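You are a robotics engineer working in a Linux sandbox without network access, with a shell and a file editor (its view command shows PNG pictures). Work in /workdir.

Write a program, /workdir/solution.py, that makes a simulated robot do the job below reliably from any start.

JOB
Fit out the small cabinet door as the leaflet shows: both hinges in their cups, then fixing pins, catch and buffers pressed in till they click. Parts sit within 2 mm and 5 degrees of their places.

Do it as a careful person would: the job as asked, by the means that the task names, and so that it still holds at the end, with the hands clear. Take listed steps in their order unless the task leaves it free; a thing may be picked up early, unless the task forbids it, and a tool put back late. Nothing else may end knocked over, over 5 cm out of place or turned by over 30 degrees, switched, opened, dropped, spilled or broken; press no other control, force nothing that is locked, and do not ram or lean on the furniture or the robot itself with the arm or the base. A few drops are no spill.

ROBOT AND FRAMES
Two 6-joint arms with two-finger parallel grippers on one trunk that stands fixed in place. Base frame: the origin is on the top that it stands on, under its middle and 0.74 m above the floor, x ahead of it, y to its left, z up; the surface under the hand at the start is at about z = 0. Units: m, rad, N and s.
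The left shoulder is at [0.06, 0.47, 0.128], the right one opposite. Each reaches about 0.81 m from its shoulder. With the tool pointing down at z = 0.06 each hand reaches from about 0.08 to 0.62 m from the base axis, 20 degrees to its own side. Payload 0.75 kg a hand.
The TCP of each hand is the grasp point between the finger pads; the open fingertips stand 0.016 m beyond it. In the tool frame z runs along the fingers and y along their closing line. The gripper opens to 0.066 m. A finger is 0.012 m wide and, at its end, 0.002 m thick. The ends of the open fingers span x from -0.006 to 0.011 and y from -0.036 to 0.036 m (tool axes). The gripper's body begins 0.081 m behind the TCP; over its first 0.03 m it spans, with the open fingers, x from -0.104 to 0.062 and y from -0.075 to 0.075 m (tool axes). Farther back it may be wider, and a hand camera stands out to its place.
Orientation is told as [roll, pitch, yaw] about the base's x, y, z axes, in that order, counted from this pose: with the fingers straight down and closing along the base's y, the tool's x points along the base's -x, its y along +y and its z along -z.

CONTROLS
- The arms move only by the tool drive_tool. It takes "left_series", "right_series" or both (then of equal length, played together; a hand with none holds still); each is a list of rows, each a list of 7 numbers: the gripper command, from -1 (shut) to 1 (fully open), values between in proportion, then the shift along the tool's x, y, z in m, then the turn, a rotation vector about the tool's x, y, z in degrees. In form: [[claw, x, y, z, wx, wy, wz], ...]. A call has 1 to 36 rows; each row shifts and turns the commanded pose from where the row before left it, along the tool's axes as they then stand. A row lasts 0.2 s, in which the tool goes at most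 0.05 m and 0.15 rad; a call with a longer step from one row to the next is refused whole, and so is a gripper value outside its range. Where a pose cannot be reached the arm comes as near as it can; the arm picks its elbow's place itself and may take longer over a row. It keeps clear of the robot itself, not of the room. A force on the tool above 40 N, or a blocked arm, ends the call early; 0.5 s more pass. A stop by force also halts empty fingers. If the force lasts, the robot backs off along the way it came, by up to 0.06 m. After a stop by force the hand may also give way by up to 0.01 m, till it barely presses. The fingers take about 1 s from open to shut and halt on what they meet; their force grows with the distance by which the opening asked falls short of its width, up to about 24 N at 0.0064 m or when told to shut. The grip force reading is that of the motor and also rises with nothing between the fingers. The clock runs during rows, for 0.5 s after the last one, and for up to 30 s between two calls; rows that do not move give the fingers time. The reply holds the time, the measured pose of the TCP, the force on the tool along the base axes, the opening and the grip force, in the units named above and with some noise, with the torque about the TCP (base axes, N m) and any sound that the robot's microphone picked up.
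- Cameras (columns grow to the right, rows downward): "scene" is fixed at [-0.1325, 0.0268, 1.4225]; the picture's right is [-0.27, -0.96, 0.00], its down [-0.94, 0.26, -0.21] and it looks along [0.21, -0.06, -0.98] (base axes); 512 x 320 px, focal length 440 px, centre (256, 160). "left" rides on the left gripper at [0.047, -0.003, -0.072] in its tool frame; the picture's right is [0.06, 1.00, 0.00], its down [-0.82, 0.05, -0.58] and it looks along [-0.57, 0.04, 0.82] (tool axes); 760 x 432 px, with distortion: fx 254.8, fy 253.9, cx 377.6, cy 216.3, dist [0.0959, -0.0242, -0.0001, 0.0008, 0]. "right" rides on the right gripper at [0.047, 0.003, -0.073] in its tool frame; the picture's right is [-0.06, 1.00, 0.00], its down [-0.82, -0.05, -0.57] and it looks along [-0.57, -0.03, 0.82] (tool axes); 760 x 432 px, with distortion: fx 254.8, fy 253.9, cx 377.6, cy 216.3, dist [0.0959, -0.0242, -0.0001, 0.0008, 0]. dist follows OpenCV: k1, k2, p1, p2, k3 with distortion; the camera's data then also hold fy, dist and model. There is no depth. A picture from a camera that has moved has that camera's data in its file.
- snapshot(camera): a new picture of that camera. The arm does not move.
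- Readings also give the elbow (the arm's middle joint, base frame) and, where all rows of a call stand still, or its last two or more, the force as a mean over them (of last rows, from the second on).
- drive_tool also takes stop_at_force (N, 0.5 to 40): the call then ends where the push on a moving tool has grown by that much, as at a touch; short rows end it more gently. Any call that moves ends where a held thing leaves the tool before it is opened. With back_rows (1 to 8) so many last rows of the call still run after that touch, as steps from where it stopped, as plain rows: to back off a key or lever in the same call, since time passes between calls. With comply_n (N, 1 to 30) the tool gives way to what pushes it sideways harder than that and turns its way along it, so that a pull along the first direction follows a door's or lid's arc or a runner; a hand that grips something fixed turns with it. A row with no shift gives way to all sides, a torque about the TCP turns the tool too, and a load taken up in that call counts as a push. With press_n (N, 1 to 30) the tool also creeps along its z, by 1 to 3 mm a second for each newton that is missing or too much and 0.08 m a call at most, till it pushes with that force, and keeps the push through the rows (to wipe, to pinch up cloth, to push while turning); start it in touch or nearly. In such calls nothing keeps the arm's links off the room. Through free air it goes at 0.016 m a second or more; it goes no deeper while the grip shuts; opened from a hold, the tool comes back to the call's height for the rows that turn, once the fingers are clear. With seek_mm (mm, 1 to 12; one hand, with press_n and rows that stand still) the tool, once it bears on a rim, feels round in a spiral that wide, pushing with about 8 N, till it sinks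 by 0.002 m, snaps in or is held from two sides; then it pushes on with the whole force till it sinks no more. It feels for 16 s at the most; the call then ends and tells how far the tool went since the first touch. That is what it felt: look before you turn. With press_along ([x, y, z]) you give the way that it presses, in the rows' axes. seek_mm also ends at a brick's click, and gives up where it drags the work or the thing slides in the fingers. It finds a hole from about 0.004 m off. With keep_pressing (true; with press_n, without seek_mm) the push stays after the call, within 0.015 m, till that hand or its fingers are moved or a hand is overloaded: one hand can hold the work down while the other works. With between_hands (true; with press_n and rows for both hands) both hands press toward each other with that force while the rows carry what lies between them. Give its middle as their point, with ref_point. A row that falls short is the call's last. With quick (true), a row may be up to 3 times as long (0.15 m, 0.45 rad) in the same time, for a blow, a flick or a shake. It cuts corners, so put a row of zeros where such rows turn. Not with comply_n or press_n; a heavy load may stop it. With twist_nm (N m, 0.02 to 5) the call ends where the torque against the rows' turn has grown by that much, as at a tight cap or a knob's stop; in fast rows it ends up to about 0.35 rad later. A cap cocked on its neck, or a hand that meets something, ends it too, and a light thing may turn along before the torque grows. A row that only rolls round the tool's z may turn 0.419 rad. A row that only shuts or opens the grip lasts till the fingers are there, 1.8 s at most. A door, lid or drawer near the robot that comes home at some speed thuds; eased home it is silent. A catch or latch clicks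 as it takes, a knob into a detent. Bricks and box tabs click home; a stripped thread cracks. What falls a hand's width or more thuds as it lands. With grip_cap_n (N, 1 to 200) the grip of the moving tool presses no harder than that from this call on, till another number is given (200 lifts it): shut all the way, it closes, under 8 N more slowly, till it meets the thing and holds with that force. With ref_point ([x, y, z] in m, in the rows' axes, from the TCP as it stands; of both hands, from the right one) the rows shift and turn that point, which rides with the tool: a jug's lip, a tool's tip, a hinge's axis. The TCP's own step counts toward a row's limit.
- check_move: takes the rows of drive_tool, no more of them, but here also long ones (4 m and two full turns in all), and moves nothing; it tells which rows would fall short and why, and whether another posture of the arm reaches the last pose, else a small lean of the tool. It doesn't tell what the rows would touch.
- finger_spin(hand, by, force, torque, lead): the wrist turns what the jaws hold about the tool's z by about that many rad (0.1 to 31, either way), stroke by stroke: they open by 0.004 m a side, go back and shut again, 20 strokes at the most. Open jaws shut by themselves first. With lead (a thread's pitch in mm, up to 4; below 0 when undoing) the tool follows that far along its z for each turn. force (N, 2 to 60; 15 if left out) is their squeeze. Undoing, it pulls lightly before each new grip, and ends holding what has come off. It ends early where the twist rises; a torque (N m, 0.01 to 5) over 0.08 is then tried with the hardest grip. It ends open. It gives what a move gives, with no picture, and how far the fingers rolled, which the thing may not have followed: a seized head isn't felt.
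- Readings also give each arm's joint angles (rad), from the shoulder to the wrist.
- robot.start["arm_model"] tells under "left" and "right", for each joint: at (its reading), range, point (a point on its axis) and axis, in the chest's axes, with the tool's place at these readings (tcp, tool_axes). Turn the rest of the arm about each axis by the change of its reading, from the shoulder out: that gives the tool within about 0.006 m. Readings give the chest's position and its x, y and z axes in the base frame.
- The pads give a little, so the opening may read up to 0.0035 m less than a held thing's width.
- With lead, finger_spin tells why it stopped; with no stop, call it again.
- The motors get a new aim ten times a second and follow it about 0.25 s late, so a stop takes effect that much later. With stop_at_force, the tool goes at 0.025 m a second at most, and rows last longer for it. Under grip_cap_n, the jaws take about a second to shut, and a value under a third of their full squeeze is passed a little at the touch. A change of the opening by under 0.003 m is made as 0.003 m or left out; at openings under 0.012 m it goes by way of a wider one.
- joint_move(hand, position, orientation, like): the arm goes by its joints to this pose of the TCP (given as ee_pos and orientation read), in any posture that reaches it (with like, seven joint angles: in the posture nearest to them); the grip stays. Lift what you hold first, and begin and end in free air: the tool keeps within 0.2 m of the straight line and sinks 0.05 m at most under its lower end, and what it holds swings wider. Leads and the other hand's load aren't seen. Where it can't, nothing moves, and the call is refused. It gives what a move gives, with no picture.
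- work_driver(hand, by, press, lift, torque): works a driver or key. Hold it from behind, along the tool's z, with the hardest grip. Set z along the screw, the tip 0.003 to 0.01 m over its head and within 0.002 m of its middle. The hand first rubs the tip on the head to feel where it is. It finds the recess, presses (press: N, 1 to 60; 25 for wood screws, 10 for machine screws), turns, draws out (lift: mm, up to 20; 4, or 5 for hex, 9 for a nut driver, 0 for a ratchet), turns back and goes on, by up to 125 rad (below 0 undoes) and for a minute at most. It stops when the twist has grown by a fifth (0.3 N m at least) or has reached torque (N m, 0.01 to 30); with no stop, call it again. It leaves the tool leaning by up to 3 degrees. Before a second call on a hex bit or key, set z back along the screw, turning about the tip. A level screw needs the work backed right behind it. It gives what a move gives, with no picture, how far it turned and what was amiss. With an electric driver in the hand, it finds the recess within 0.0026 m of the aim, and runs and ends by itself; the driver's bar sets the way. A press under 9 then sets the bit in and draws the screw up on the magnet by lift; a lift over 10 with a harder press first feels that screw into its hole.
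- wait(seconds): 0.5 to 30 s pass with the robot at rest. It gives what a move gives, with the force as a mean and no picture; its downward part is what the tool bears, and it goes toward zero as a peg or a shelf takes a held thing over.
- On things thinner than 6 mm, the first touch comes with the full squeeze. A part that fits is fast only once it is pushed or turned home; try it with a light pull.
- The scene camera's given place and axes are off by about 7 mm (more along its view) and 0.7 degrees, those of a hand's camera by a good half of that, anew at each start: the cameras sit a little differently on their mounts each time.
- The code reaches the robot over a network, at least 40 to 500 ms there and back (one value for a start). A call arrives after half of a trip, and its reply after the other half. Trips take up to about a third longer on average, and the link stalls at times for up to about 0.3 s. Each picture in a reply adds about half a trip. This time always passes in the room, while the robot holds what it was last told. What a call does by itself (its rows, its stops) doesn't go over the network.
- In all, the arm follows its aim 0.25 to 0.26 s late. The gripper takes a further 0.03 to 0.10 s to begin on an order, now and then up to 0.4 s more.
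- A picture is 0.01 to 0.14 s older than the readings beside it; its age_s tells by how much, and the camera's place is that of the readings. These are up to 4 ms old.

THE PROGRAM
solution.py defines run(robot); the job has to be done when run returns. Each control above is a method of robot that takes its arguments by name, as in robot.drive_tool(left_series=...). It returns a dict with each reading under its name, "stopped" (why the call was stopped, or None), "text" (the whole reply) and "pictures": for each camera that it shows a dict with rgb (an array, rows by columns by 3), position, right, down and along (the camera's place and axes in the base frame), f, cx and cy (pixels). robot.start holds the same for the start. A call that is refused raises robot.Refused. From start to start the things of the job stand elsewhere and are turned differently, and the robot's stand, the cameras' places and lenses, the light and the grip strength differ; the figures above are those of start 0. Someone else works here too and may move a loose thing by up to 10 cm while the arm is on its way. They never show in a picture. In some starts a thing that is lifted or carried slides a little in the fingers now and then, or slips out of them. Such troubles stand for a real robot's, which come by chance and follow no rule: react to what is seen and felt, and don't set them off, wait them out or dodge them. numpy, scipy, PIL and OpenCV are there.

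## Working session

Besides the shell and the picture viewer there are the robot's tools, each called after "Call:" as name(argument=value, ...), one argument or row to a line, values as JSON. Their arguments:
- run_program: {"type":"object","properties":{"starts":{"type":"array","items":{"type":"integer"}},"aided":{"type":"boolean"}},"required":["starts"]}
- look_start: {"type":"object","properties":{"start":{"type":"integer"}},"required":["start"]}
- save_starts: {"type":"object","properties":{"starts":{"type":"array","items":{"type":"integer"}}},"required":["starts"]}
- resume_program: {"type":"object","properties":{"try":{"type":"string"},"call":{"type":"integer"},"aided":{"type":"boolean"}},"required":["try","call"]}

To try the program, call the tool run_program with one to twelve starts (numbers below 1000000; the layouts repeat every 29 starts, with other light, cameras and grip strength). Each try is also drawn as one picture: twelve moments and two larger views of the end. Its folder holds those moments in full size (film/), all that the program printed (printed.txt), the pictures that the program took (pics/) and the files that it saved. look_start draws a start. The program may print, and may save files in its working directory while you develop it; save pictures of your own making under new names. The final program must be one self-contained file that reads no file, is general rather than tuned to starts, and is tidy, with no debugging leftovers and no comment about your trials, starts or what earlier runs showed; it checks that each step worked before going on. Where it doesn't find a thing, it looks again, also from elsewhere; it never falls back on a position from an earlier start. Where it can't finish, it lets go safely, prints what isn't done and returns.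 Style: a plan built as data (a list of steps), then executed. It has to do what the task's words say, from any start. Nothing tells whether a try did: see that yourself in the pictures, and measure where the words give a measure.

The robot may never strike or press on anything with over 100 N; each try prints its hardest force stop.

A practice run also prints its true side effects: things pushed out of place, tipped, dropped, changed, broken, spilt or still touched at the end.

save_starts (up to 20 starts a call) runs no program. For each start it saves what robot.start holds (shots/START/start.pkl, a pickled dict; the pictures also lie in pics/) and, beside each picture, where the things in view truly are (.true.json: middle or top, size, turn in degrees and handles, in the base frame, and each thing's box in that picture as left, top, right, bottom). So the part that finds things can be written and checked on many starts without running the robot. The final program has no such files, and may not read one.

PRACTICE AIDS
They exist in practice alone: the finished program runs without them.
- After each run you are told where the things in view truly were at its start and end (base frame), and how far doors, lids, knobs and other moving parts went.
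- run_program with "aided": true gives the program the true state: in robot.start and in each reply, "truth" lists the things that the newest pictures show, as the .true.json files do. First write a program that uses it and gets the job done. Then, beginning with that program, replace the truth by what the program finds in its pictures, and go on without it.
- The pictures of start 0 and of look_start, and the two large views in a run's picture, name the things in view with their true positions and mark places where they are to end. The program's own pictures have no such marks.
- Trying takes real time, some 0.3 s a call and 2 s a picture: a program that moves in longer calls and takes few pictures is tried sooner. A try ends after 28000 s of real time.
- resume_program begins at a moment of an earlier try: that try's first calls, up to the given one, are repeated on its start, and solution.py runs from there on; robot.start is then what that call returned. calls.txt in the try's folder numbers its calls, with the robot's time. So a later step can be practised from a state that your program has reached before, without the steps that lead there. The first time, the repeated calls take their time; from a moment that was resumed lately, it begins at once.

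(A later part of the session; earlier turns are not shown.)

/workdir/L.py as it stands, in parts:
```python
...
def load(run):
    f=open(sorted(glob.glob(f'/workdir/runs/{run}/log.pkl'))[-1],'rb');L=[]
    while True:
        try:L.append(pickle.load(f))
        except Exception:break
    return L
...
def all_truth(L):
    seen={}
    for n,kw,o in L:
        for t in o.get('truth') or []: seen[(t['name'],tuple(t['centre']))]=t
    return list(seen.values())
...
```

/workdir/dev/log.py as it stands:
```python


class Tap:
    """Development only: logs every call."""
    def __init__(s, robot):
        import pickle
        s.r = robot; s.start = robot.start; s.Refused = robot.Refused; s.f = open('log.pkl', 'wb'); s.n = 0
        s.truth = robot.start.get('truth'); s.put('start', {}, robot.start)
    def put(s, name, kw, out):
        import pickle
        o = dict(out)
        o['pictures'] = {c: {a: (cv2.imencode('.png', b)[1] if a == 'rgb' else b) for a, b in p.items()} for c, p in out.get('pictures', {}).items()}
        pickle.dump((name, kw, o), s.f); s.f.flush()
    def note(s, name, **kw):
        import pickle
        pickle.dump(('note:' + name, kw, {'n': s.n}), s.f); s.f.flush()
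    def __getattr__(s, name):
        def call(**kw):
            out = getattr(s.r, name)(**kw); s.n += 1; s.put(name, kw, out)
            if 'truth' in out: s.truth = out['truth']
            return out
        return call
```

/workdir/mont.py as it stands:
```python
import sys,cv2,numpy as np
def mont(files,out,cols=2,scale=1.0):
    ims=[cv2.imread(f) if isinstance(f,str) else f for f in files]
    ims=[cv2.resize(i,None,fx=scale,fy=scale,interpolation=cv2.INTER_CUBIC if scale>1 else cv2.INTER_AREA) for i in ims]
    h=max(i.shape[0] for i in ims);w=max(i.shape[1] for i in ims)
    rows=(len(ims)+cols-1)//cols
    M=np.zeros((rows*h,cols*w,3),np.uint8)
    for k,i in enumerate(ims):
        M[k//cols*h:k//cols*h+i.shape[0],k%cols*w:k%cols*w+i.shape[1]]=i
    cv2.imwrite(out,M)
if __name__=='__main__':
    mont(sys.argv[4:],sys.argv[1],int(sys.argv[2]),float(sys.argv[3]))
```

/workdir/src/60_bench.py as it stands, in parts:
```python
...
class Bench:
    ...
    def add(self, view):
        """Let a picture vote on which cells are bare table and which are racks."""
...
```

View /workdir/v/m.png

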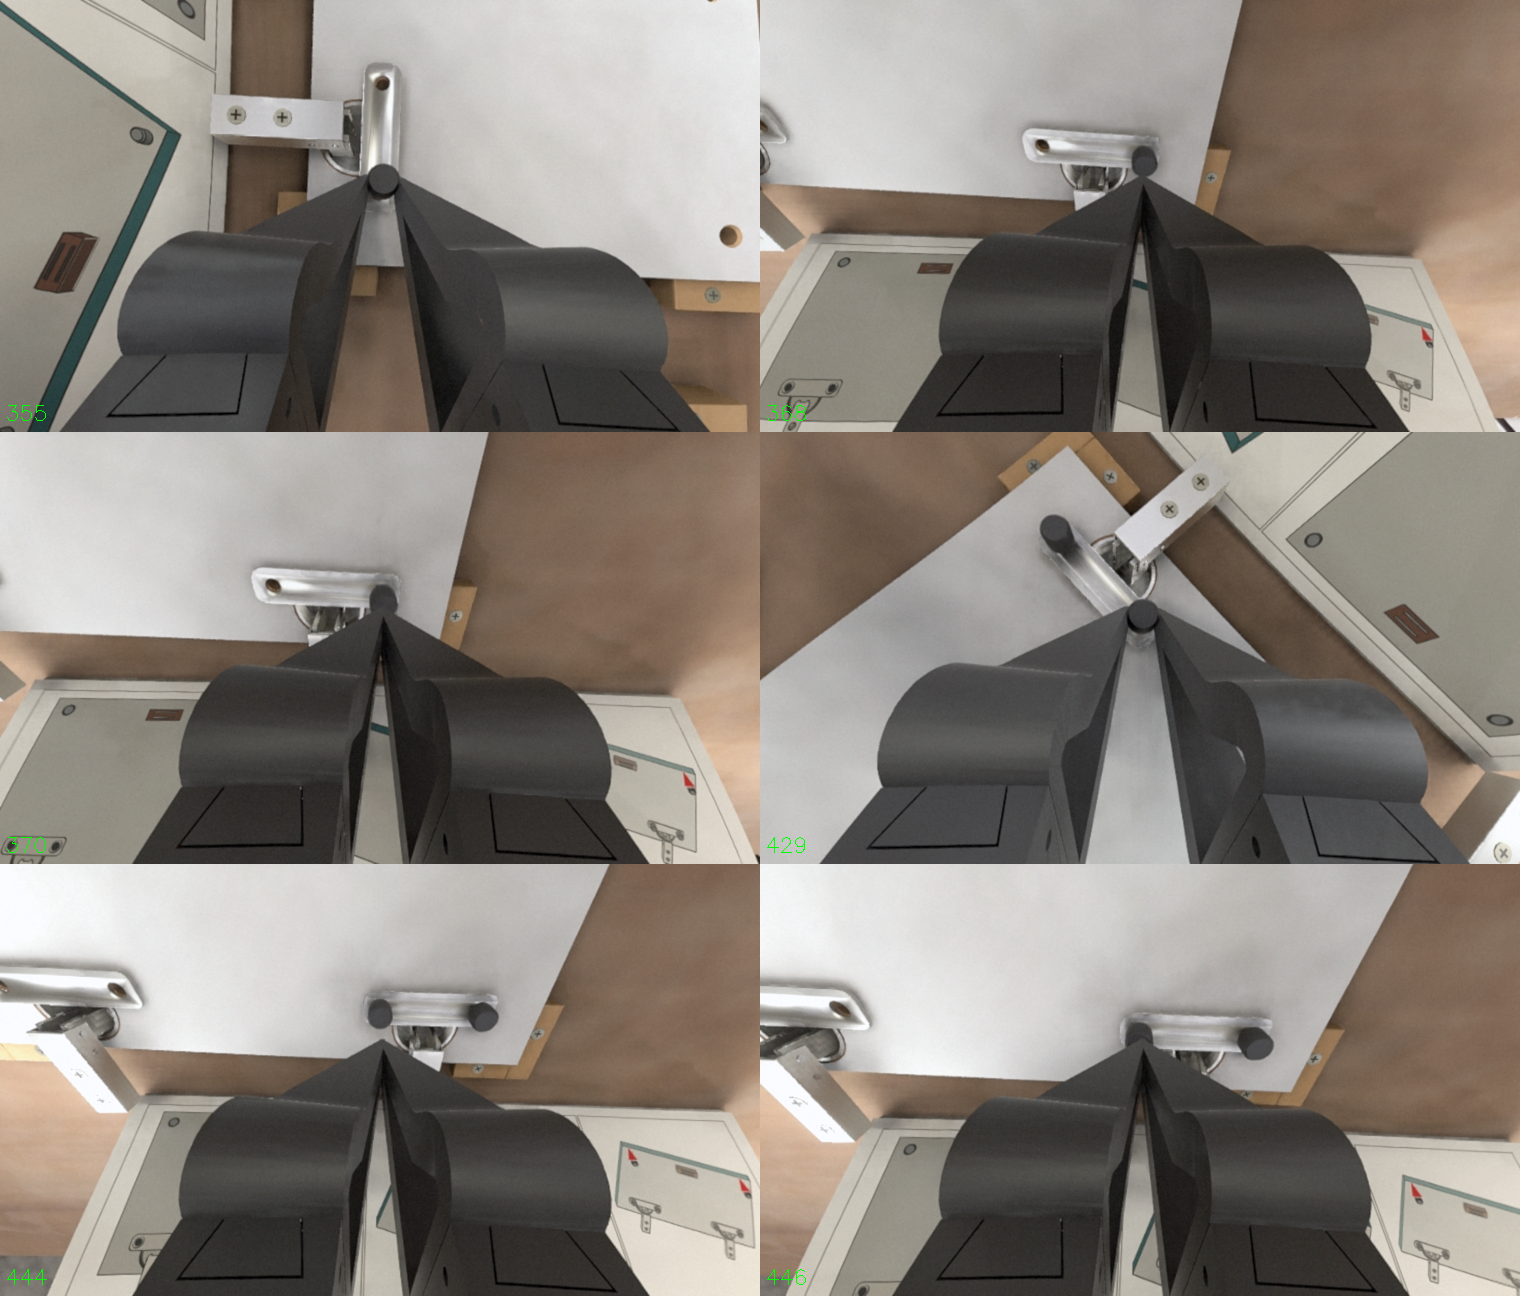

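```bash
cd /workdir; cat > truth.py <<'E'
"""truth.py run name [first last]: changes of the true poses (door axes, mm)"""
from L import *
import sys
L=load(sys.argv[1]); name=sys.argv[2]; a,b=(int(sys.argv[3]),int(sys.argv[4])) if len(sys.argv)>3 else (0,9999)
d=[t for t in all_truth(L) if t['name']=='small cabinet door'][0]['centre']; seen=set(); n=-1
for k,kw,o in L:
    if k.startswith('note'): continue
    n+=1
    for t in o.get('truth') or []:
        p=(np.array(t['centre'])-[d[0],d[1],0.018])*1000
        key=(t['name'],tuple(t['centre']),t['tilt'])
        if name in t['name'] and key not in seen and a<=n<=b and (len(sys.argv)>5 or abs(p[0])>60 and abs(p[1])<140 and -5<p[2]<12): print(n,t['name'],p.round(0),'yaw',t['yaw'],'tilt',t['tilt'],t['foot_top_z'],t['size'])
        seen.add(key)
E
python3 truth.py 012_start10 "pin"; python3 truth.py 012_start10 catch;  python3 truth.py 012_start10 buffer; python3 truth.py 012_start0 "pin"
```

```text
163 pin-on hinge [101.  90.   9.] yaw -90.0 tilt 0 [0.012, 0.043] [0.068, 0.075, 0.03]
164 pin-on hinge [101.  90.   4.] yaw -90.0 tilt 0 [0.007, 0.037] [0.068, 0.075, 0.03]
165 pin-on hinge [101.  90.   3.] yaw -90.0 tilt 4 [0.003, 0.038] [0.068, 0.075, 0.03]
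188 pin-on hinge [101.  90.   3.] yaw -90.0 tilt 3 [0.003, 0.038] [0.068, 0.075, 0.03]
309 pin-on hinge [101. -90.   5.] yaw -90.0 tilt 2 [0.007, 0.04] [0.068, 0.075, 0.03]
310 pin-on hinge [101. -90.   3.] yaw -89.0 tilt 3 [0.003, 0.038] [0.068, 0.075, 0.03]
362 fixing pin [ 71. 117.  10.] yaw 76.0 tilt 2 [0.016, 0.04] [0.012, 0.012, 0.023]
376 fixing pin [ 71. 116.   7.] yaw 75.0 tilt 3 [0.013, 0.037] [0.012, 0.012, 0.023]
377 fixing pin [ 71. 114.   5.] yaw 75.0 tilt 12 [0.01, 0.036] [0.012, 0.012, 0.023]
378 fixing pin [ 71. 116.   6.] yaw 77.0 tilt 3 [0.012, 0.036] [0.012, 0.012, 0.023]
435 fixing pin [ 71. 116.   6.] yaw 77.0 tilt 2 [0.012, 0.036] [0.012, 0.012, 0.023]
438 pin-on hinge [102.  90.   3.] yaw -90.0 tilt 3 [0.003, 0.038] [0.068, 0.075, 0.03]
438 fixing pin [71. 64.  8.] yaw -147.0 tilt 1 [0.014, 0.037] [0.012, 0.012, 0.023]
438 fixing pin [ 72. 116.   6.] yaw 77.0 tilt 2 [0.012, 0.036] [0.012, 0.012, 0.023]
439 fixing pin [71. 64.  7.] yaw -146.0 tilt 1 [0.014, 0.037] [0.012, 0.012, 0.023]
455 fixing pin [72. 63.  7.] yaw -147.0 tilt 4 [0.013, 0.037] [0.012, 0.012, 0.023]
456 pin-on hinge [101.  90.   3.] yaw -89.0 tilt 2 [0.004, 0.038] [0.068, 0.075, 0.03]
456 fixing pin [73. 61.  6.] yaw -146.0 tilt 21 [0.011, 0.038] [0.012, 0.012, 0.023]
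457 fixing pin [72. 63.  7.] yaw -146.0 tilt 9 [0.013, 0.038] [0.012, 0.012, 0.023]
483 fixing pin [ 71. 115.   6.] yaw 77.0 tilt 2 [0.012, 0.035] [0.012, 0.012, 0.023]
507 fixing pin [72. 63.  7.] yaw -146.0 tilt 8 [0.013, 0.038] [0.012, 0.012, 0.023]
508 fixing pin [  72. -116.   10.] yaw -103.0 tilt 0 [0.017, 0.04] [0.012, 0.012, 0.023]
519 fixing pin [ 71. 116.   6.] yaw 77.0 tilt 1 [0.012, 0.035] [0.012, 0.012, 0.023]
519 fixing pin [  71. -116.    9.] yaw -103.0 tilt 1 [0.015, 0.038] [0.012, 0.012, 0.023]
520 fixing pin [  71. -116.    8.] yaw -103.0 tilt 0 [0.014, 0.037] [0.012, 0.012, 0.023]
521 fixing pin [  71. -116.    7.] yaw -103.0 tilt 1 [0.014, 0.037] [0.012, 0.012, 0.023]
532 fixing pin [  71. -116.    7.] yaw -103.0 tilt 3 [0.013, 0.036] [0.012, 0.012, 0.023]
533 fixing pin [  71. -115.    5.] yaw -103.0 tilt 10 [0.01, 0.035] [0.012, 0.012, 0.023]
534 fixing pin [  71. -115.    5.] yaw -104.0 tilt 3 [0.011, 0.035] [0.012, 0.012, 0.023]
576 fixing pin [  71. -116.    5.] yaw -104.0 tilt 3 [0.011, 0.035] [0.012, 0.012, 0.023]
586 fixing pin [  71. -116.    5.] yaw -104.0 tilt 2 [0.011, 0.035] [0.012, 0.012, 0.023]
593 fixing pin [ 71. -64.  11.] yaw 168.0 tilt 1 [0.017, 0.041] [0.012, 0.012, 0.023]
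594 fixing pin [ 71. -64.  10.] yaw 168.0 tilt 1 [0.016, 0.04] [0.012, 0.012, 0.023]
608 fixing pin [ 72. -64.   7.] yaw 168.0 tilt 3 [0.013, 0.037] [0.012, 0.012, 0.023]
609 fixing pin [72. 63.  7.] yaw -146.0 tilt 7 [0.013, 0.038] [0.012, 0.012, 0.023]
609 fixing pin [ 72. -62.   6.] yaw 167.0 tilt 13 [0.011, 0.036] [0.012, 0.012, 0.023]
610 fixing pin [ 71. -63.   6.] yaw 168.0 tilt 6 [0.012, 0.036] [0.012, 0.012, 0.023]
676 fixing pin [ 72. 116.   6.] yaw 77.0 tilt 1 [0.012, 0.035] [0.012, 0.012, 0.023]
690 fixing pin [ 71. -63.   6.] yaw 168.0 tilt 5 [0.012, 0.036] [0.012, 0.012, 0.023]
690 fixing pin [  71. -115.    5.] yaw -104.0 tilt 2 [0.011, 0.035] [0.012, 0.012, 0.023]
771 fixing pin [ 72. -63.   6.] yaw 168.0 tilt 5 [0.012, 0.036] [0.012, 0.012, 0.023]
844 fixing pin [  71. -116.    5.] yaw -104.0 tilt 1 [0.011, 0.035] [0.012, 0.012, 0.023]
845 fixing pin [  72. -116.    5.] yaw -104.0 tilt 1 [0.011, 0.035] [0.012, 0.012, 0.023]
675 press-in catch [-81.   0.   9.] yaw -90.0 tilt 1 [0.015, 0.038] [0.046, 0.016, 0.023]
676 press-in catch [-82.   0.   6.] yaw -90.0 tilt 1 [0.013, 0.036] [0.046, 0.016, 0.023]
677 press-in catch [-82.   0.   4.] yaw -90.0 tilt 0 [0.01, 0.033] [0.046, 0.016, 0.023]
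690 press-in catch [-82.   1.   3.] yaw -90.0 tilt 0 [0.009, 0.032] [0.046, 0.016, 0.023]
772 press-in catch [-82.   0.   3.] yaw -90.0 tilt 0 [0.009, 0.032] [0.046, 0.016, 0.023]
760 door buffer [-87. 130.   7.] yaw 32.0 tilt 1 [0.015, 0.035] [0.015, 0.015, 0.02]
761 door buffer [-87. 131.   7.] yaw 32.0 tilt 0 [0.015, 0.034] [0.015, 0.015, 0.02]
762 door buffer [-88. 131.   2.] yaw 30.0 tilt 0 [0.01, 0.03] [0.015, 0.015, 0.02]
771 door buffer [-88. 130.   1.] yaw 30.0 tilt 6 [0.008, 0.03] [0.015, 0.015, 0.02]
772 door buffer [-88. 130.   1.] yaw 30.0 tilt 0 [0.009, 0.029] [0.015, 0.015, 0.02]
838 door buffer [ -87. -131.    8.] yaw 100.0 tilt 1 [0.016, 0.036] [0.015, 0.015, 0.02]
844 door buffer [ -88. -130.    7.] yaw 101.0 tilt 1 [0.015, 0.035] [0.015, 0.015, 0.02]
845 door buffer [ -88. -130.    9.] yaw 101.0 tilt 1 [0.017, 0.037] [0.015, 0.015, 0.02]
846 door buffer [ -88. -130.    2.] yaw 110.0 tilt 0 [0.01, 0.03] [0.015, 0.015, 0.02]
859 door buffer [ -88. -130.    1.] yaw 110.0 tilt 4 [0.008, 0.029] [0.015, 0.015, 0.02]
860 door buffer [ -88. -130.    1.] yaw 110.0 tilt 0 [0.009, 0.029] [0.015, 0.015, 0.02]
187 pin-on hinge [101.  91.   8.] yaw -89.0 tilt 0 [0.01, 0.042] [0.068, 0.075, 0.03]
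188 pin-on hinge [101.  90.   4.] yaw -90.0 tilt 0 [0.007, 0.038] [0.068, 0.075, 0.03]
189 pin-on hinge [102.  90.   3.] yaw -90.0 tilt 4 [0.002, 0.039] [0.068, 0.075, 0.03]
257 pin-on hinge [ 98. -90.  11.] yaw -89.0 tilt 9 [0.008, 0.05] [0.068, 0.075, 0.03]
258 pin-on hinge [103. -90.   2.] yaw -90.0 tilt 21 [-0.009, 0.049] [0.068, 0.075, 0.03]
259 pin-on hinge [101.  90.   3.] yaw -90.0 tilt 4 [0.003, 0.038] [0.068, 0.075, 0.03]
259 pin-on hinge [103. -90.   3.] yaw -90.0 tilt 20 [-0.008, 0.049] [0.068, 0.075, 0.03]
280 pin-on hinge [101.  90.   3.] yaw -90.0 tilt 3 [0.003, 0.038] [0.068, 0.075, 0.03]
296 pin-on hinge [103. -90.   3.] yaw -90.0 tilt 21 [-0.008, 0.049] [0.068, 0.075, 0.03]
318 pin-on hinge [102. -90.   2.] yaw -90.0 tilt 21 [-0.009, 0.049] [0.068, 0.075, 0.03]
318 fixing pin [ 71. 116.  11.] yaw 75.0 tilt 1 [0.017, 0.04] [0.012, 0.012, 0.023]
319 fixing pin [ 71. 116.   9.] yaw 75.0 tilt 1 [0.016, 0.039] [0.012, 0.012, 0.023]
332 fixing pin [ 71. 115.   7.] yaw 75.0 tilt 4 [0.013, 0.037] [0.012, 0.012, 0.023]
333 fixing pin [ 71. 114.   6.] yaw 75.0 tilt 12 [0.011, 0.036] [0.012, 0.012, 0.023]
334 fixing pin [ 71. 115.   6.] yaw 76.0 tilt 3 [0.012, 0.036] [0.012, 0.012, 0.023]
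385 pin-on hinge [102.  90.   3.] yaw -89.0 tilt 3 [0.003, 0.038] [0.068, 0.075, 0.03]
385 fixing pin [72. 64. 10.] yaw 161.0 tilt 1 [0.016, 0.04] [0.012, 0.012, 0.023]
385 fixing pin [ 72. 115.   6.] yaw 76.0 tilt 3 [0.012, 0.036] [0.012, 0.012, 0.023]
386 fixing pin [72. 64. 10.] yaw 161.0 tilt 2 [0.016, 0.039] [0.012, 0.012, 0.023]
387 pin-on hinge [102.  90.   3.] yaw -89.0 tilt 2 [0.005, 0.037] [0.068, 0.075, 0.03]
387 fixing pin [72. 64. 10.] yaw 161.0 tilt 3 [0.016, 0.039] [0.012, 0.012, 0.023]
397 fixing pin [72. 64.  8.] yaw 161.0 tilt 3 [0.014, 0.037] [0.012, 0.012, 0.023]
398 fixing pin [72. 62.  6.] yaw 161.0 tilt 12 [0.011, 0.037] [0.012, 0.012, 0.023]
399 fixing pin [72. 63.  6.] yaw 162.0 tilt 5 [0.012, 0.036] [0.012, 0.012, 0.023]
449 fixing pin [ 72. 115.   6.] yaw 76.0 tilt 2 [0.012, 0.036] [0.012, 0.012, 0.023]
450 pin-on hinge [103. -91.   3.] yaw -91.0 tilt 21 [-0.007, 0.049] [0.068, 0.075, 0.03]
452 pin-on hinge [103. -91.   3.] yaw -92.0 tilt 20 [-0.006, 0.049] [0.068, 0.075, 0.03]
453 pin-on hinge [103. -92.   4.] yaw -93.0 tilt 19 [-0.005, 0.049] [0.068, 0.075, 0.03]
454 pin-on hinge [103. -92.   4.] yaw -93.0 tilt 20 [-0.006, 0.049] [0.068, 0.075, 0.03]
455 pin-on hinge [103. -92.   3.] yaw -93.0 tilt 20 [-0.006, 0.049] [0.068, 0.075, 0.03]
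459 pin-on hinge [103. -92.   3.] yaw -93.0 tilt 21 [-0.007, 0.049] [0.068, 0.075, 0.03]
461 pin-on hinge [103. -92.   4.] yaw -94.0 tilt 18 [-0.008, 0.053] [0.068, 0.075, 0.03]
461 fixing pin [  71. -117.   10.] yaw 1.0 tilt 0 [0.017, 0.04] [0.012, 0.012, 0.023]
462 fixing pin [  72. -117.   10.] yaw 1.0 tilt 0 [0.017, 0.04] [0.012, 0.012, 0.023]
463 pin-on hinge [103. -92.   5.] yaw -94.0 tilt 19 [-0.008, 0.053] [0.068, 0.075, 0.03]
463 fixing pin [  72. -117.   10.] yaw 2.0 tilt 2 [0.017, 0.04] [0.012, 0.012, 0.023]
464 pin-on hinge [103. -93.   5.] yaw -94.0 tilt 19 [-0.008, 0.053] [0.068, 0.075, 0.03]
470 fixing pin [72. 63.  6.] yaw 162.0 tilt 4 [0.012, 0.036] [0.012, 0.012, 0.023]
475 pin-on hinge [103. -93.   5.] yaw -94.0 tilt 18 [-0.008, 0.053] [0.068, 0.075, 0.03]
475 fixing pin [  72. -116.    8.] yaw 2.0 tilt 3 [0.014, 0.038] [0.012, 0.012, 0.023]
476 pin-on hinge [103. -92.   5.] yaw -94.0 tilt 18 [-0.007, 0.052] [0.068, 0.075, 0.03]
476 fixing pin [  73. -116.    6.] yaw 1.0 tilt 8 [0.012, 0.037] [0.012, 0.012, 0.023]
477 pin-on hinge [103. -92.   5.] yaw -94.0 tilt 17 [-0.007, 0.052] [0.068, 0.075, 0.03]
477 fixing pin [  72. -116.    6.] yaw -3.0 tilt 3 [0.013, 0.036] [0.012, 0.012, 0.023]
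520 pin-on hinge [102. -91.   6.] yaw -90.0 tilt 9 [0.001, 0.047] [0.068, 0.075, 0.03]
520 fixing pin [  73. -117.    7.] yaw -2.0 tilt 5 [0.012, 0.037] [0.012, 0.012, 0.023]
522 pin-on hinge [102. -90.   6.] yaw -89.0 tilt 8 [0.003, 0.045] [0.068, 0.075, 0.03]
524 fixing pin [  72. -117.    7.] yaw -2.0 tilt 5 [0.012, 0.037] [0.012, 0.012, 0.023]
529 pin-on hinge [102. -90.   5.] yaw -89.0 tilt 8 [0.003, 0.044] [0.068, 0.075, 0.03]
533 pin-on hinge [102. -90.   5.] yaw -89.0 tilt 7 [0.003, 0.044] [0.068, 0.075, 0.03]
535 pin-on hinge [101. -90.   3.] yaw -89.0 tilt 4 [0.003, 0.038] [0.068, 0.075, 0.03]
535 fixing pin [ 71. -64.   9.] yaw 152.0 tilt 2 [0.015, 0.039] [0.012, 0.012, 0.023]
535 fixing pin [  72. -117.    7.] yaw -2.0 tilt 4 [0.013, 0.037] [0.012, 0.012, 0.023]
536 pin-on hinge [101. -90.   3.] yaw -89.0 tilt 3 [0.003, 0.038] [0.068, 0.075, 0.03]
536 fixing pin [ 71. -64.   8.] yaw 151.0 tilt 2 [0.015, 0.038] [0.012, 0.012, 0.023]
544 fixing pin [71. 63.  6.] yaw 162.0 tilt 3 [0.013, 0.036] [0.012, 0.012, 0.023]
548 fixing pin [ 72. -64.   7.] yaw 151.0 tilt 4 [0.013, 0.037] [0.012, 0.012, 0.023]
549 fixing pin [ 72. -63.   5.] yaw 150.0 tilt 12 [0.01, 0.036] [0.012, 0.012, 0.023]
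549 fixing pin [72. 63.  6.] yaw 162.0 tilt 3 [0.013, 0.036] [0.012, 0.012, 0.023]
550 fixing pin [ 72. -64.   5.] yaw 149.0 tilt 2 [0.012, 0.035] [0.012, 0.012, 0.023]
561 fixing pin [ 72. 115.   6.] yaw 76.0 tilt 1 [0.012, 0.036] [0.012, 0.012, 0.023]
660 fixing pin [71. 63.  6.] yaw 162.0 tilt 2 [0.013, 0.036] [0.012, 0.012, 0.023]
665 fixing pin [ 72. -64.   5.] yaw 149.0 tilt 1 [0.012, 0.035] [0.012, 0.012, 0.023]
695 fixing pin [  72. -116.    7.] yaw -2.0 tilt 4 [0.013, 0.037] [0.012, 0.012, 0.023]
795 pin-on hinge [102. -89.   3.] yaw -90.0 tilt 3 [0.003, 0.038] [0.068, 0.075, 0.03]
795 fixing pin [ 72. -63.   5.] yaw 149.0 tilt 1 [0.012, 0.035] [0.012, 0.012, 0.023]
```

```bash
cd /workdir && ls && wc -l src/*.py dev/*.py && cat mk.sh && cat src/10_geometry.py src/20_arm.py
```

```text
L.py
an1.py
an10.py
an11.py
an12.py
an13.py
an14.py
an15.py
an2.py
an3.py
an4.py
an5.py
an6.py
an7.py
an8.py
an9.py
cal.pkl
dev
fits.py
mk.sh
mont.py
pics
runs
shots
show.py
solution.py
src
start0
truth.py
v
   107 src/10_geometry.py
   273 src/20_arm.py
   106 src/30_view.py
   102 src/40_door.py
   281 src/50_parts.py
   159 src/60_bench.py
   152 src/70_plan.py
   194 src/80_eyes.py
   227 src/90_work.py
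    45 dev/base.py
    46 dev/common.py
    24 dev/e1.py
    23 dev/e2.py
    18 dev/e3.py
    56 dev/e4.py
    60 dev/e5.py
    26 dev/kin.py
    22 dev/log.py
    95 dev/trace.py
    57 dev/vis0.py
  2073 total
#!/bin/sh
# dev build: library + logging (+ optional experiment); "final" builds the plain program
cd /workdir
if [ "$1" = final ]; then cat src/*.py > solution.py; else cat src/*.py dev/log.py $1 dev/trace.py > solution.py; fi
python3 -c "import ast;ast.parse(open('solution.py').read())" && wc -l solution.py
import itertools
from dataclasses import dataclass, field
from functools import cache, cached_property

import cv2
import numpy as np
from scipy import ndimage
from scipy.spatial.transform import Rotation

MM = 1e-3
DEG = np.pi / 180
X, Y, UP = np.eye(3)


class Trouble(Exception):
    """A step did not work out; the caller may look again and retry."""


# ---------------------------------------------------------------- geometry

def rot(vector):
    return cv2.Rodrigues(np.asarray(vector, float))[0]


def rotvec(matrix):
    return Rotation.from_matrix(matrix).as_rotvec()


def unit(vector):
    return vector / (np.linalg.norm(vector, axis=-1, keepdims=True) + 1e-12)


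def wrap(angle):
    return (angle + np.pi) % (2 * np.pi) - np.pi


def heading(angle):
    return np.array([np.cos(angle), np.sin(angle), 0.0])


def bearing(vector):
    return np.arctan2(vector[1], vector[0])


def frame(position=(0, 0, 0), axes=np.eye(3)):
    pose = np.eye(4)
    pose[:3, :3], pose[:3, 3] = axes, position
    return pose


def inverse(pose):
    return frame(-pose[:3, :3].T @ pose[:3, 3], pose[:3, :3].T)


def carry(pose, points):
    """Points given in the pose's own axes, expressed in its parent's."""
    return np.asarray(points) @ pose[:3, :3].T + pose[:3, 3]


def nudged(pose, twist):
    """The pose shifted by twist[:3] and turned about itself by twist[3:]."""
    return frame(pose[:3, 3] + twist[:3], rot(twist[3:]) @ pose[:3, :3])


def shifted(pose, shift):
    return frame(pose[:3, 3] + shift, pose[:3, :3])


def twist_between(first, second):
    return np.r_[second[:3, 3] - first[:3, 3], rotvec(second[:3, :3] @ first[:3, :3].T)]


def tool_axes(azimuth, lean=0.0, side=0.0):
    """Fingers down, the hand's camera facing the azimuth; lean swings the fingers that way."""
    return rot(UP * azimuth) @ rot(X * side) @ rot(Y * (np.pi - lean))


def gradient(function, size, step=1e-5):
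    """A vector function's value at zero and its Jacobian there."""
    value = function(np.zeros(size))
    return value, np.stack([(function(d) - value) / step for d in np.eye(size) * step], -1)


def ramp(values, zero, one):
    return np.clip((values - zero) / (one - zero), 0, 1)


def leeway(shift, rise, tilt, turn):
    """How far a pose may be off: sideways and up in mm, in tilt and turn in degrees."""
    return np.diag([shift * MM, shift * MM, rise * MM, tilt * DEG, tilt * DEG, turn * DEG])


def block(xs, ys, zs):
    """The corners of a box given in millimetres."""
    return np.array(list(itertools.product(xs, ys, zs))) * MM


def turned(profile, x=0.0, y=0.0, count=20):
    """Points on an upright round body with a profile of (radius, height), all in millimetres."""
    return np.array([[x, y, height] + radius * heading(2 * np.pi * k / count)
                     for radius, height in profile for k in range(count)]) * MM


def box_distance(points, boxes):
    """How far each point is from the nearest of some upright boxes, each given by two corners; below 0 inside."""
    beyond = np.maximum(boxes[:, 0] - points[:, None], points[:, None] - boxes[:, 1])
    return np.min(np.linalg.norm(np.maximum(beyond, 0), axis=2) + np.minimum(beyond.max(axis=2), 0), axis=1)


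# ---------------------------------------------------------------- the arm

WAIST_LIMIT = 1.325                 # farther inward the arm meets the robot's body
SAG = np.array([0, 3.2, 2.2, 0, 0, 0]) * 1e-3                # rad per N m of own weight
STICTION = np.array([2.6, 17.5, 5.8, 2.8, 2.8, 2.0]) * 1e-3  # rad of command lost to friction
JERK = np.array([1.6, 1.8, 2.4, 2.8, 2.8, 3.5]) * 1e-3       # rad by which a small move scatters
# Spread of the calibration: base pose, joint zeros, joint flex, camera mount.
CALIBRATION_SPREAD = np.r_[[10 * MM] * 2, 3 * MM, [0.5 * DEG] * 2, 2 * DEG,
                           [1.0 * DEG] * 3, [3.0 * DEG] * 2, 4.0 * DEG,
                           [0.001] * 2, 0.01, [5 * MM] * 3, [0.5 * DEG] * 3]


class Kinematics:
    """Closed-form model of one arm, with a calibration from read joints to the true pose."""

    def __init__(self, start, side):
        model = start["arm_model"][side]
        points = np.array(model["point"]) + start["chest position"]
        upper = points[3] - points[1]
        self.shoulder = points[1]
        self.upper = np.linalg.norm(upper)
        self.fore = np.linalg.norm(points[5] - points[3])
        self.hand = np.linalg.norm(np.array(model["tcp"]) - model["point"][5])
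        forward = np.cross(model["axis"][1], UP)
        self.crook = np.arctan2(upper @ forward, upper[2]) - model["at"][1]
        self.limits = np.array(model["range"])[[0, 1, 3, 4, 5, 6]] + [0.06, -0.06]
        self.limits[0] = -WAIST_LIMIT, WAIST_LIMIT
        self.calibration = np.zeros(len(CALIBRATION_SPREAD))

    def links(self, q):
        """Elbow, wrist and tool pose of the ideal arm."""
        waist = rot(UP * q[0])
        fore = waist @ rot(Y * (q[1] + q[2]))
        elbow = self.shoulder + self.upper * waist @ rot(Y * (q[1] + self.crook))[:, 2]
        wrist = elbow + self.fore * fore[:, 2]
        axes = fore @ rot(UP * q[3]) @ rot(Y * q[4]) @ rot(UP * q[5])
        return elbow, wrist, frame(wrist + self.hand * axes[:, 2], axes)

    def ideal_pose(self, q):
        return self.links(q)[2]

    def ideal_joints(self, pose):
        """Joints of the ideal arm for a tool pose, elbow up; None where it is too far."""
        wrist = pose[:3, 3] - self.hand * pose[:3, 2] - self.shoulder
        span = np.linalg.norm(wrist)
        bend = (span ** 2 - self.upper ** 2 - self.fore ** 2) / (2 * self.upper * self.fore)
        if abs(bend) >= 1:
            return None
        bend = np.arccos(bend)
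        upper = (np.arctan2(np.hypot(*wrist[:2]), wrist[2])
                 - np.arctan2(self.fore * np.sin(bend), self.upper + self.fore * np.cos(bend)))
        waist = bearing(wrist)
        rest = (rot(UP * waist) @ rot(Y * (upper + bend))).T @ pose[:3, :3]
        return np.array([waist, upper - self.crook, bend + self.crook, bearing(rest[:, 2]),
                         np.arccos(np.clip(rest[2, 2], -1, 1)), np.arctan2(rest[2, 1], -rest[2, 0])])

    def weight(self, q):
        """Rough torque of the arm's own weight on each pitch joint, N m."""
        upper = self.upper * np.sin(q[1] + self.crook)
        fore = self.fore * np.sin(q[1] + q[2])
        hand = 0.09 * np.sin(q[1] + q[2] + q[4] * np.cos(q[3]))
        wrist = 7.8 * hand
        elbow = wrist + 11.5 * fore
        return np.array([0, elbow + 20.7 * upper, elbow, 0, wrist, 0])

    def joint_errors(self, q, calibration):
        flex = np.zeros(6)
        flex[[1, 2, 4]] = calibration[12:15]
        return calibration[6:12] + flex * self.weight(q)

    def base_error(self, calibration):
        return nudged(frame(self.shoulder), calibration[:6]) @ frame(-self.shoulder)

    def true_pose(self, q, calibration=None):
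        calibration = self.calibration if calibration is None else calibration
        return self.base_error(calibration) @ self.ideal_pose(q + self.joint_errors(q, calibration))

    def joints_for(self, pose):
        """Read joints that put the tool at a true pose; None where it is too far."""
        q = self.ideal_joints(inverse(self.base_error(self.calibration)) @ pose)
        if q is None:
            return None
        q = q - self.joint_errors(q - self.calibration[6:12], self.calibration)
        return np.r_[q[:5], wrap(q[5])]

    def slack(self, q):
        """How far the joints keep from their ends, from full stretch and from a straight wrist."""
        if q is None:
            return -1.0
        return min(np.min(q - self.limits[:, 0]), np.min(self.limits[:, 1] - q),
                   q[2] - self.crook - 0.25, q[4] - 0.15, 2.2 - abs(q[3]))


class Arm(Kinematics):
    """Moves one arm in true poses, making up for sag and joint friction."""

    def __init__(self, robot, side):
        super().__init__(robot.start, side)
        self.robot, self.side = robot, side
        self.outward = 1 if side == "left" else -1
        self.opening = OPENING          # as asked for
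        self.held = None                # the part in its fingers, in the tool's axes
        self.stiction = STICTION.copy()
        self.play = np.zeros(6)         # where each joint stands within its friction, -1 to 1
        self.drift = np.eye(4)          # what the last picture found beyond the calibration
        self.sightings = []
        self.white = np.ones(3)         # the colour that its camera gives to white
        self.take(robot.start)
        self.given_mount = inverse(self.ideal_pose(self.q)) @ camera_pose(robot.start["pictures"][side])

    def take(self, reply):
        """Keep the readings of a reply."""
        self.reply = reply
        axes = Rotation.from_euler("xyz", reply[self.side + "_orientation"]).as_matrix()
        self.q = self.ideal_joints(frame(reply[self.side + "_ee_pos"], axes @ np.diag([-1, 1, -1])))
        self.width = reply[self.side + "_grip_width"]
        self.force = np.array(reply[self.side + "_wrist_force"])

    @property
    def pose(self):
        return self.drift @ self.true_pose(self.q)

    @property
    def claw(self):
        return float(np.clip(2 * self.opening / OPENING - 1, -1, 1))

    def mount(self, calibration=None):
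        """The camera's pose in the tool's axes."""
        calibration = self.calibration if calibration is None else calibration
        return nudged(self.given_mount, calibration[15:21])

    def joints_at(self, pose):
        q = self.joints_for(inverse(self.drift) @ pose)
        if self.slack(q) < -0.03:
            raise Trouble(f"the {self.side} arm cannot reach there")
        return q

    def friction(self, q):
        loaded = np.ones(6)
        loaded[1] = 0.45 + 0.55 * abs(self.weight(q)[1]) / 7.0
        return self.stiction * loaded

    def command_for(self, q, play):
        return q - SAG * self.weight(q) + self.friction(q) * play

    def rows_through(self, commands):
        poses = [self.ideal_pose(c) for c in commands]
        steps = [inverse(a) @ b for a, b in zip(poses, poses[1:])]
        return [[float(v) for v in (self.claw, *s[:3, 3], *rotvec(s[:3, :3]) / DEG)] for s in steps]

    def drive(self, rows, **options):
        """Play rows; False where the call ended early or fell short."""
        for first in range(0, len(rows), 36):
            self.take(self.robot.drive_tool(**{self.side + "_series": rows[first:first + 36]}, **options))
            if self.reply["stopped"] or "out of reach" in self.reply["text"]:
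                return False
        return True

    def follow(self, path, **options):
        """Go through a list of joint positions, one row for each."""
        start, before = self.q, self.play
        play, marks = 0.4 * before, start
        commands = [self.command_for(start, before)]
        for index, q in enumerate(path):
            ahead = path[min(index + 1, len(path) - 1)] - marks
            play = np.where(np.abs(ahead) > 0.0007, np.sign(ahead), play)
            marks = np.where(np.abs(q - marks) > 0.0007, q, marks)
            commands.append(self.command_for(q, play))
        done = self.drive(self.rows_through(commands), **options)
        wanted, went = path[-1] - start, self.q - start
        lag = (commands[-1] - self.command_for(self.q, 0)) / self.friction(self.q)
        if not done:
            self.play = 0.5 * play
        elif np.abs(wanted).max() > 0.08:
            self.play = play
        else:
            driven = np.abs(play) == 1
            stuck = driven & (went * play < 0.001)
            self.play = np.clip(np.where(driven, 0.6 * lag + 0.4 * play, lag), -2, 2)
            self.play = np.where(stuck, 0.85 * play, self.play)
            turned = driven & (play * before < 0)
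            self.stiction *= np.where(turned, 1 + 0.2 * np.clip(lag * play - 1, -0.4, 0.4), 1)
            self.stiction = np.clip(self.stiction, 0.5 * STICTION, 1.8 * STICTION)
        return done

    def allows(self, path):
        """Whether the robot finds all of a way within reach and clear of itself."""
        rows = self.rows_through([self.q, *path[:-1:1 + len(path) // 30], path[-1]])
        try:
            return "would fall short" not in self.robot.check_move(**{self.side + "_series": rows})["text"]
        except self.robot.Refused:
            return False

    def in_rows(self, path):
        """A way through joint positions, in steps that each suit one row."""
        poses = [self.ideal_pose(q) for q in path]
        steps = np.array([twist_between(a, b) for a, b in itertools.pairwise(poses)])
        sizes = np.maximum(np.linalg.norm(steps[:, :3], axis=1) / 0.03, np.linalg.norm(steps[:, 3:], axis=1) / 0.1)
        marks = np.r_[0, np.cumsum(sizes + 1e-6)]
        at = np.linspace(0, marks[-1], int(marks[-1]) + 2)[1:]
        return list(np.stack([np.interp(at, marks, column) for column in np.transpose(path)], -1))

    def joint_line(self, start, goal):
        return self.in_rows(np.linspace(start, goal, 12))

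    def slide(self, goal, pace=0.015, **options):
        """Take the tool to a true pose along a straight line."""
        start = self.pose
        twist = twist_between(start, goal)
        count = int(max(np.linalg.norm(twist[:3]) / pace, np.linalg.norm(twist[3:]) / 0.08)) + 1
        path = [self.joints_at(nudged(start, twist * (k + 1) / count)) for k in range(count)]
        return self.follow(path, **options)

    def settle(self, goal, point=(0, 0, 0.012), within=0.6 * MM, tries=8):
        """Correct in free air till a point of the tool is where the goal pose puts it.

        The joints move in small jerks, so each correction uses as few of them as it can.
        Gives the distance that is left.
        """
        def miss(change):
            pose = self.drift @ self.true_pose(self.q + change)
            return np.r_[(carry(pose, point) - carry(goal, point)) * [1, 1, 0.7],
                         0.025 * twist_between(goal, pose)[3:]]

        for attempt in range(tries + 1):
            error, slope = gradient(miss, 6)
            left = np.linalg.norm(error)
            if left < within * (1 + attempt / tries / 2) or attempt == tries:
                return left
            options = []
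            for chosen in list(itertools.product((0, 1), repeat=6))[1:]:
                change = -np.linalg.lstsq(slope * chosen, error, rcond=None)[0] * chosen
                change = np.sign(change) * np.maximum(np.abs(change), 0.7 * JERK)
                scatter = np.sum((slope * chosen * JERK) ** 2)
                options.append((np.sum((error + slope @ change) ** 2) + 0.6 * scatter, change))
            change = min(options, key=lambda option: option[0])[1]
            steps = 2 + int(np.abs(change).max() / 0.04)
            self.follow([self.q + change * min(k + 1, steps) / steps for k in range(steps + 1)])

    def hold_still(self, rows=1, **options):
        return self.drive([[self.claw, 0, 0, 0, 0, 0, 0]] * rows, **options)

    def open_to(self, width):
        self.opening = width
        self.hold_still()

    def snapshot(self):
        """A picture, placed where the calibration expects the camera."""
        picture = self.robot.snapshot(camera=self.side)["pictures"][self.side]
        q = self.ideal_joints(camera_pose(picture) @ inverse(self.given_mount))
        return View(picture, self.true_pose(q) @ self.mount(), q, self.mount(), self.width, self.white)

    def learn(self, view, information):
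        """Add a camera pose that was measured on the door to the calibration."""
        doubt = np.linalg.inv(information + np.eye(6)) + leeway(0.3, 0.3, 0.07, 0.07) ** 2
        self.sightings.append((view.q, view.pose, np.linalg.cholesky(np.linalg.inv(doubt)).T))
        self.calibrate()

    def calibrate(self):
        """Fit the calibration to all camera poses measured on the door so far."""
        def misses(calibration):
            mount = self.mount(calibration)
            return np.array([root @ twist_between(seen, self.true_pose(q, calibration) @ mount)
                             for q, seen, root in self.sightings])

        for _ in range(3):
            miss, slope = gradient(lambda d: misses(self.calibration + d), len(self.calibration), 1e-6)
            trust = 1 / (1 + np.sum(miss ** 2, axis=1) / max(20, 3 * np.median(np.sum(miss ** 2, axis=1))))
            normal = np.einsum("n,nij,nik->jk", trust, slope, slope) + np.diag(CALIBRATION_SPREAD ** -2)
            pull = np.einsum("n,nij,ni->j", trust, slope, miss) + self.calibration / CALIBRATION_SPREAD ** 2
            self.calibration = self.calibration - np.linalg.solve(normal, pull)
```

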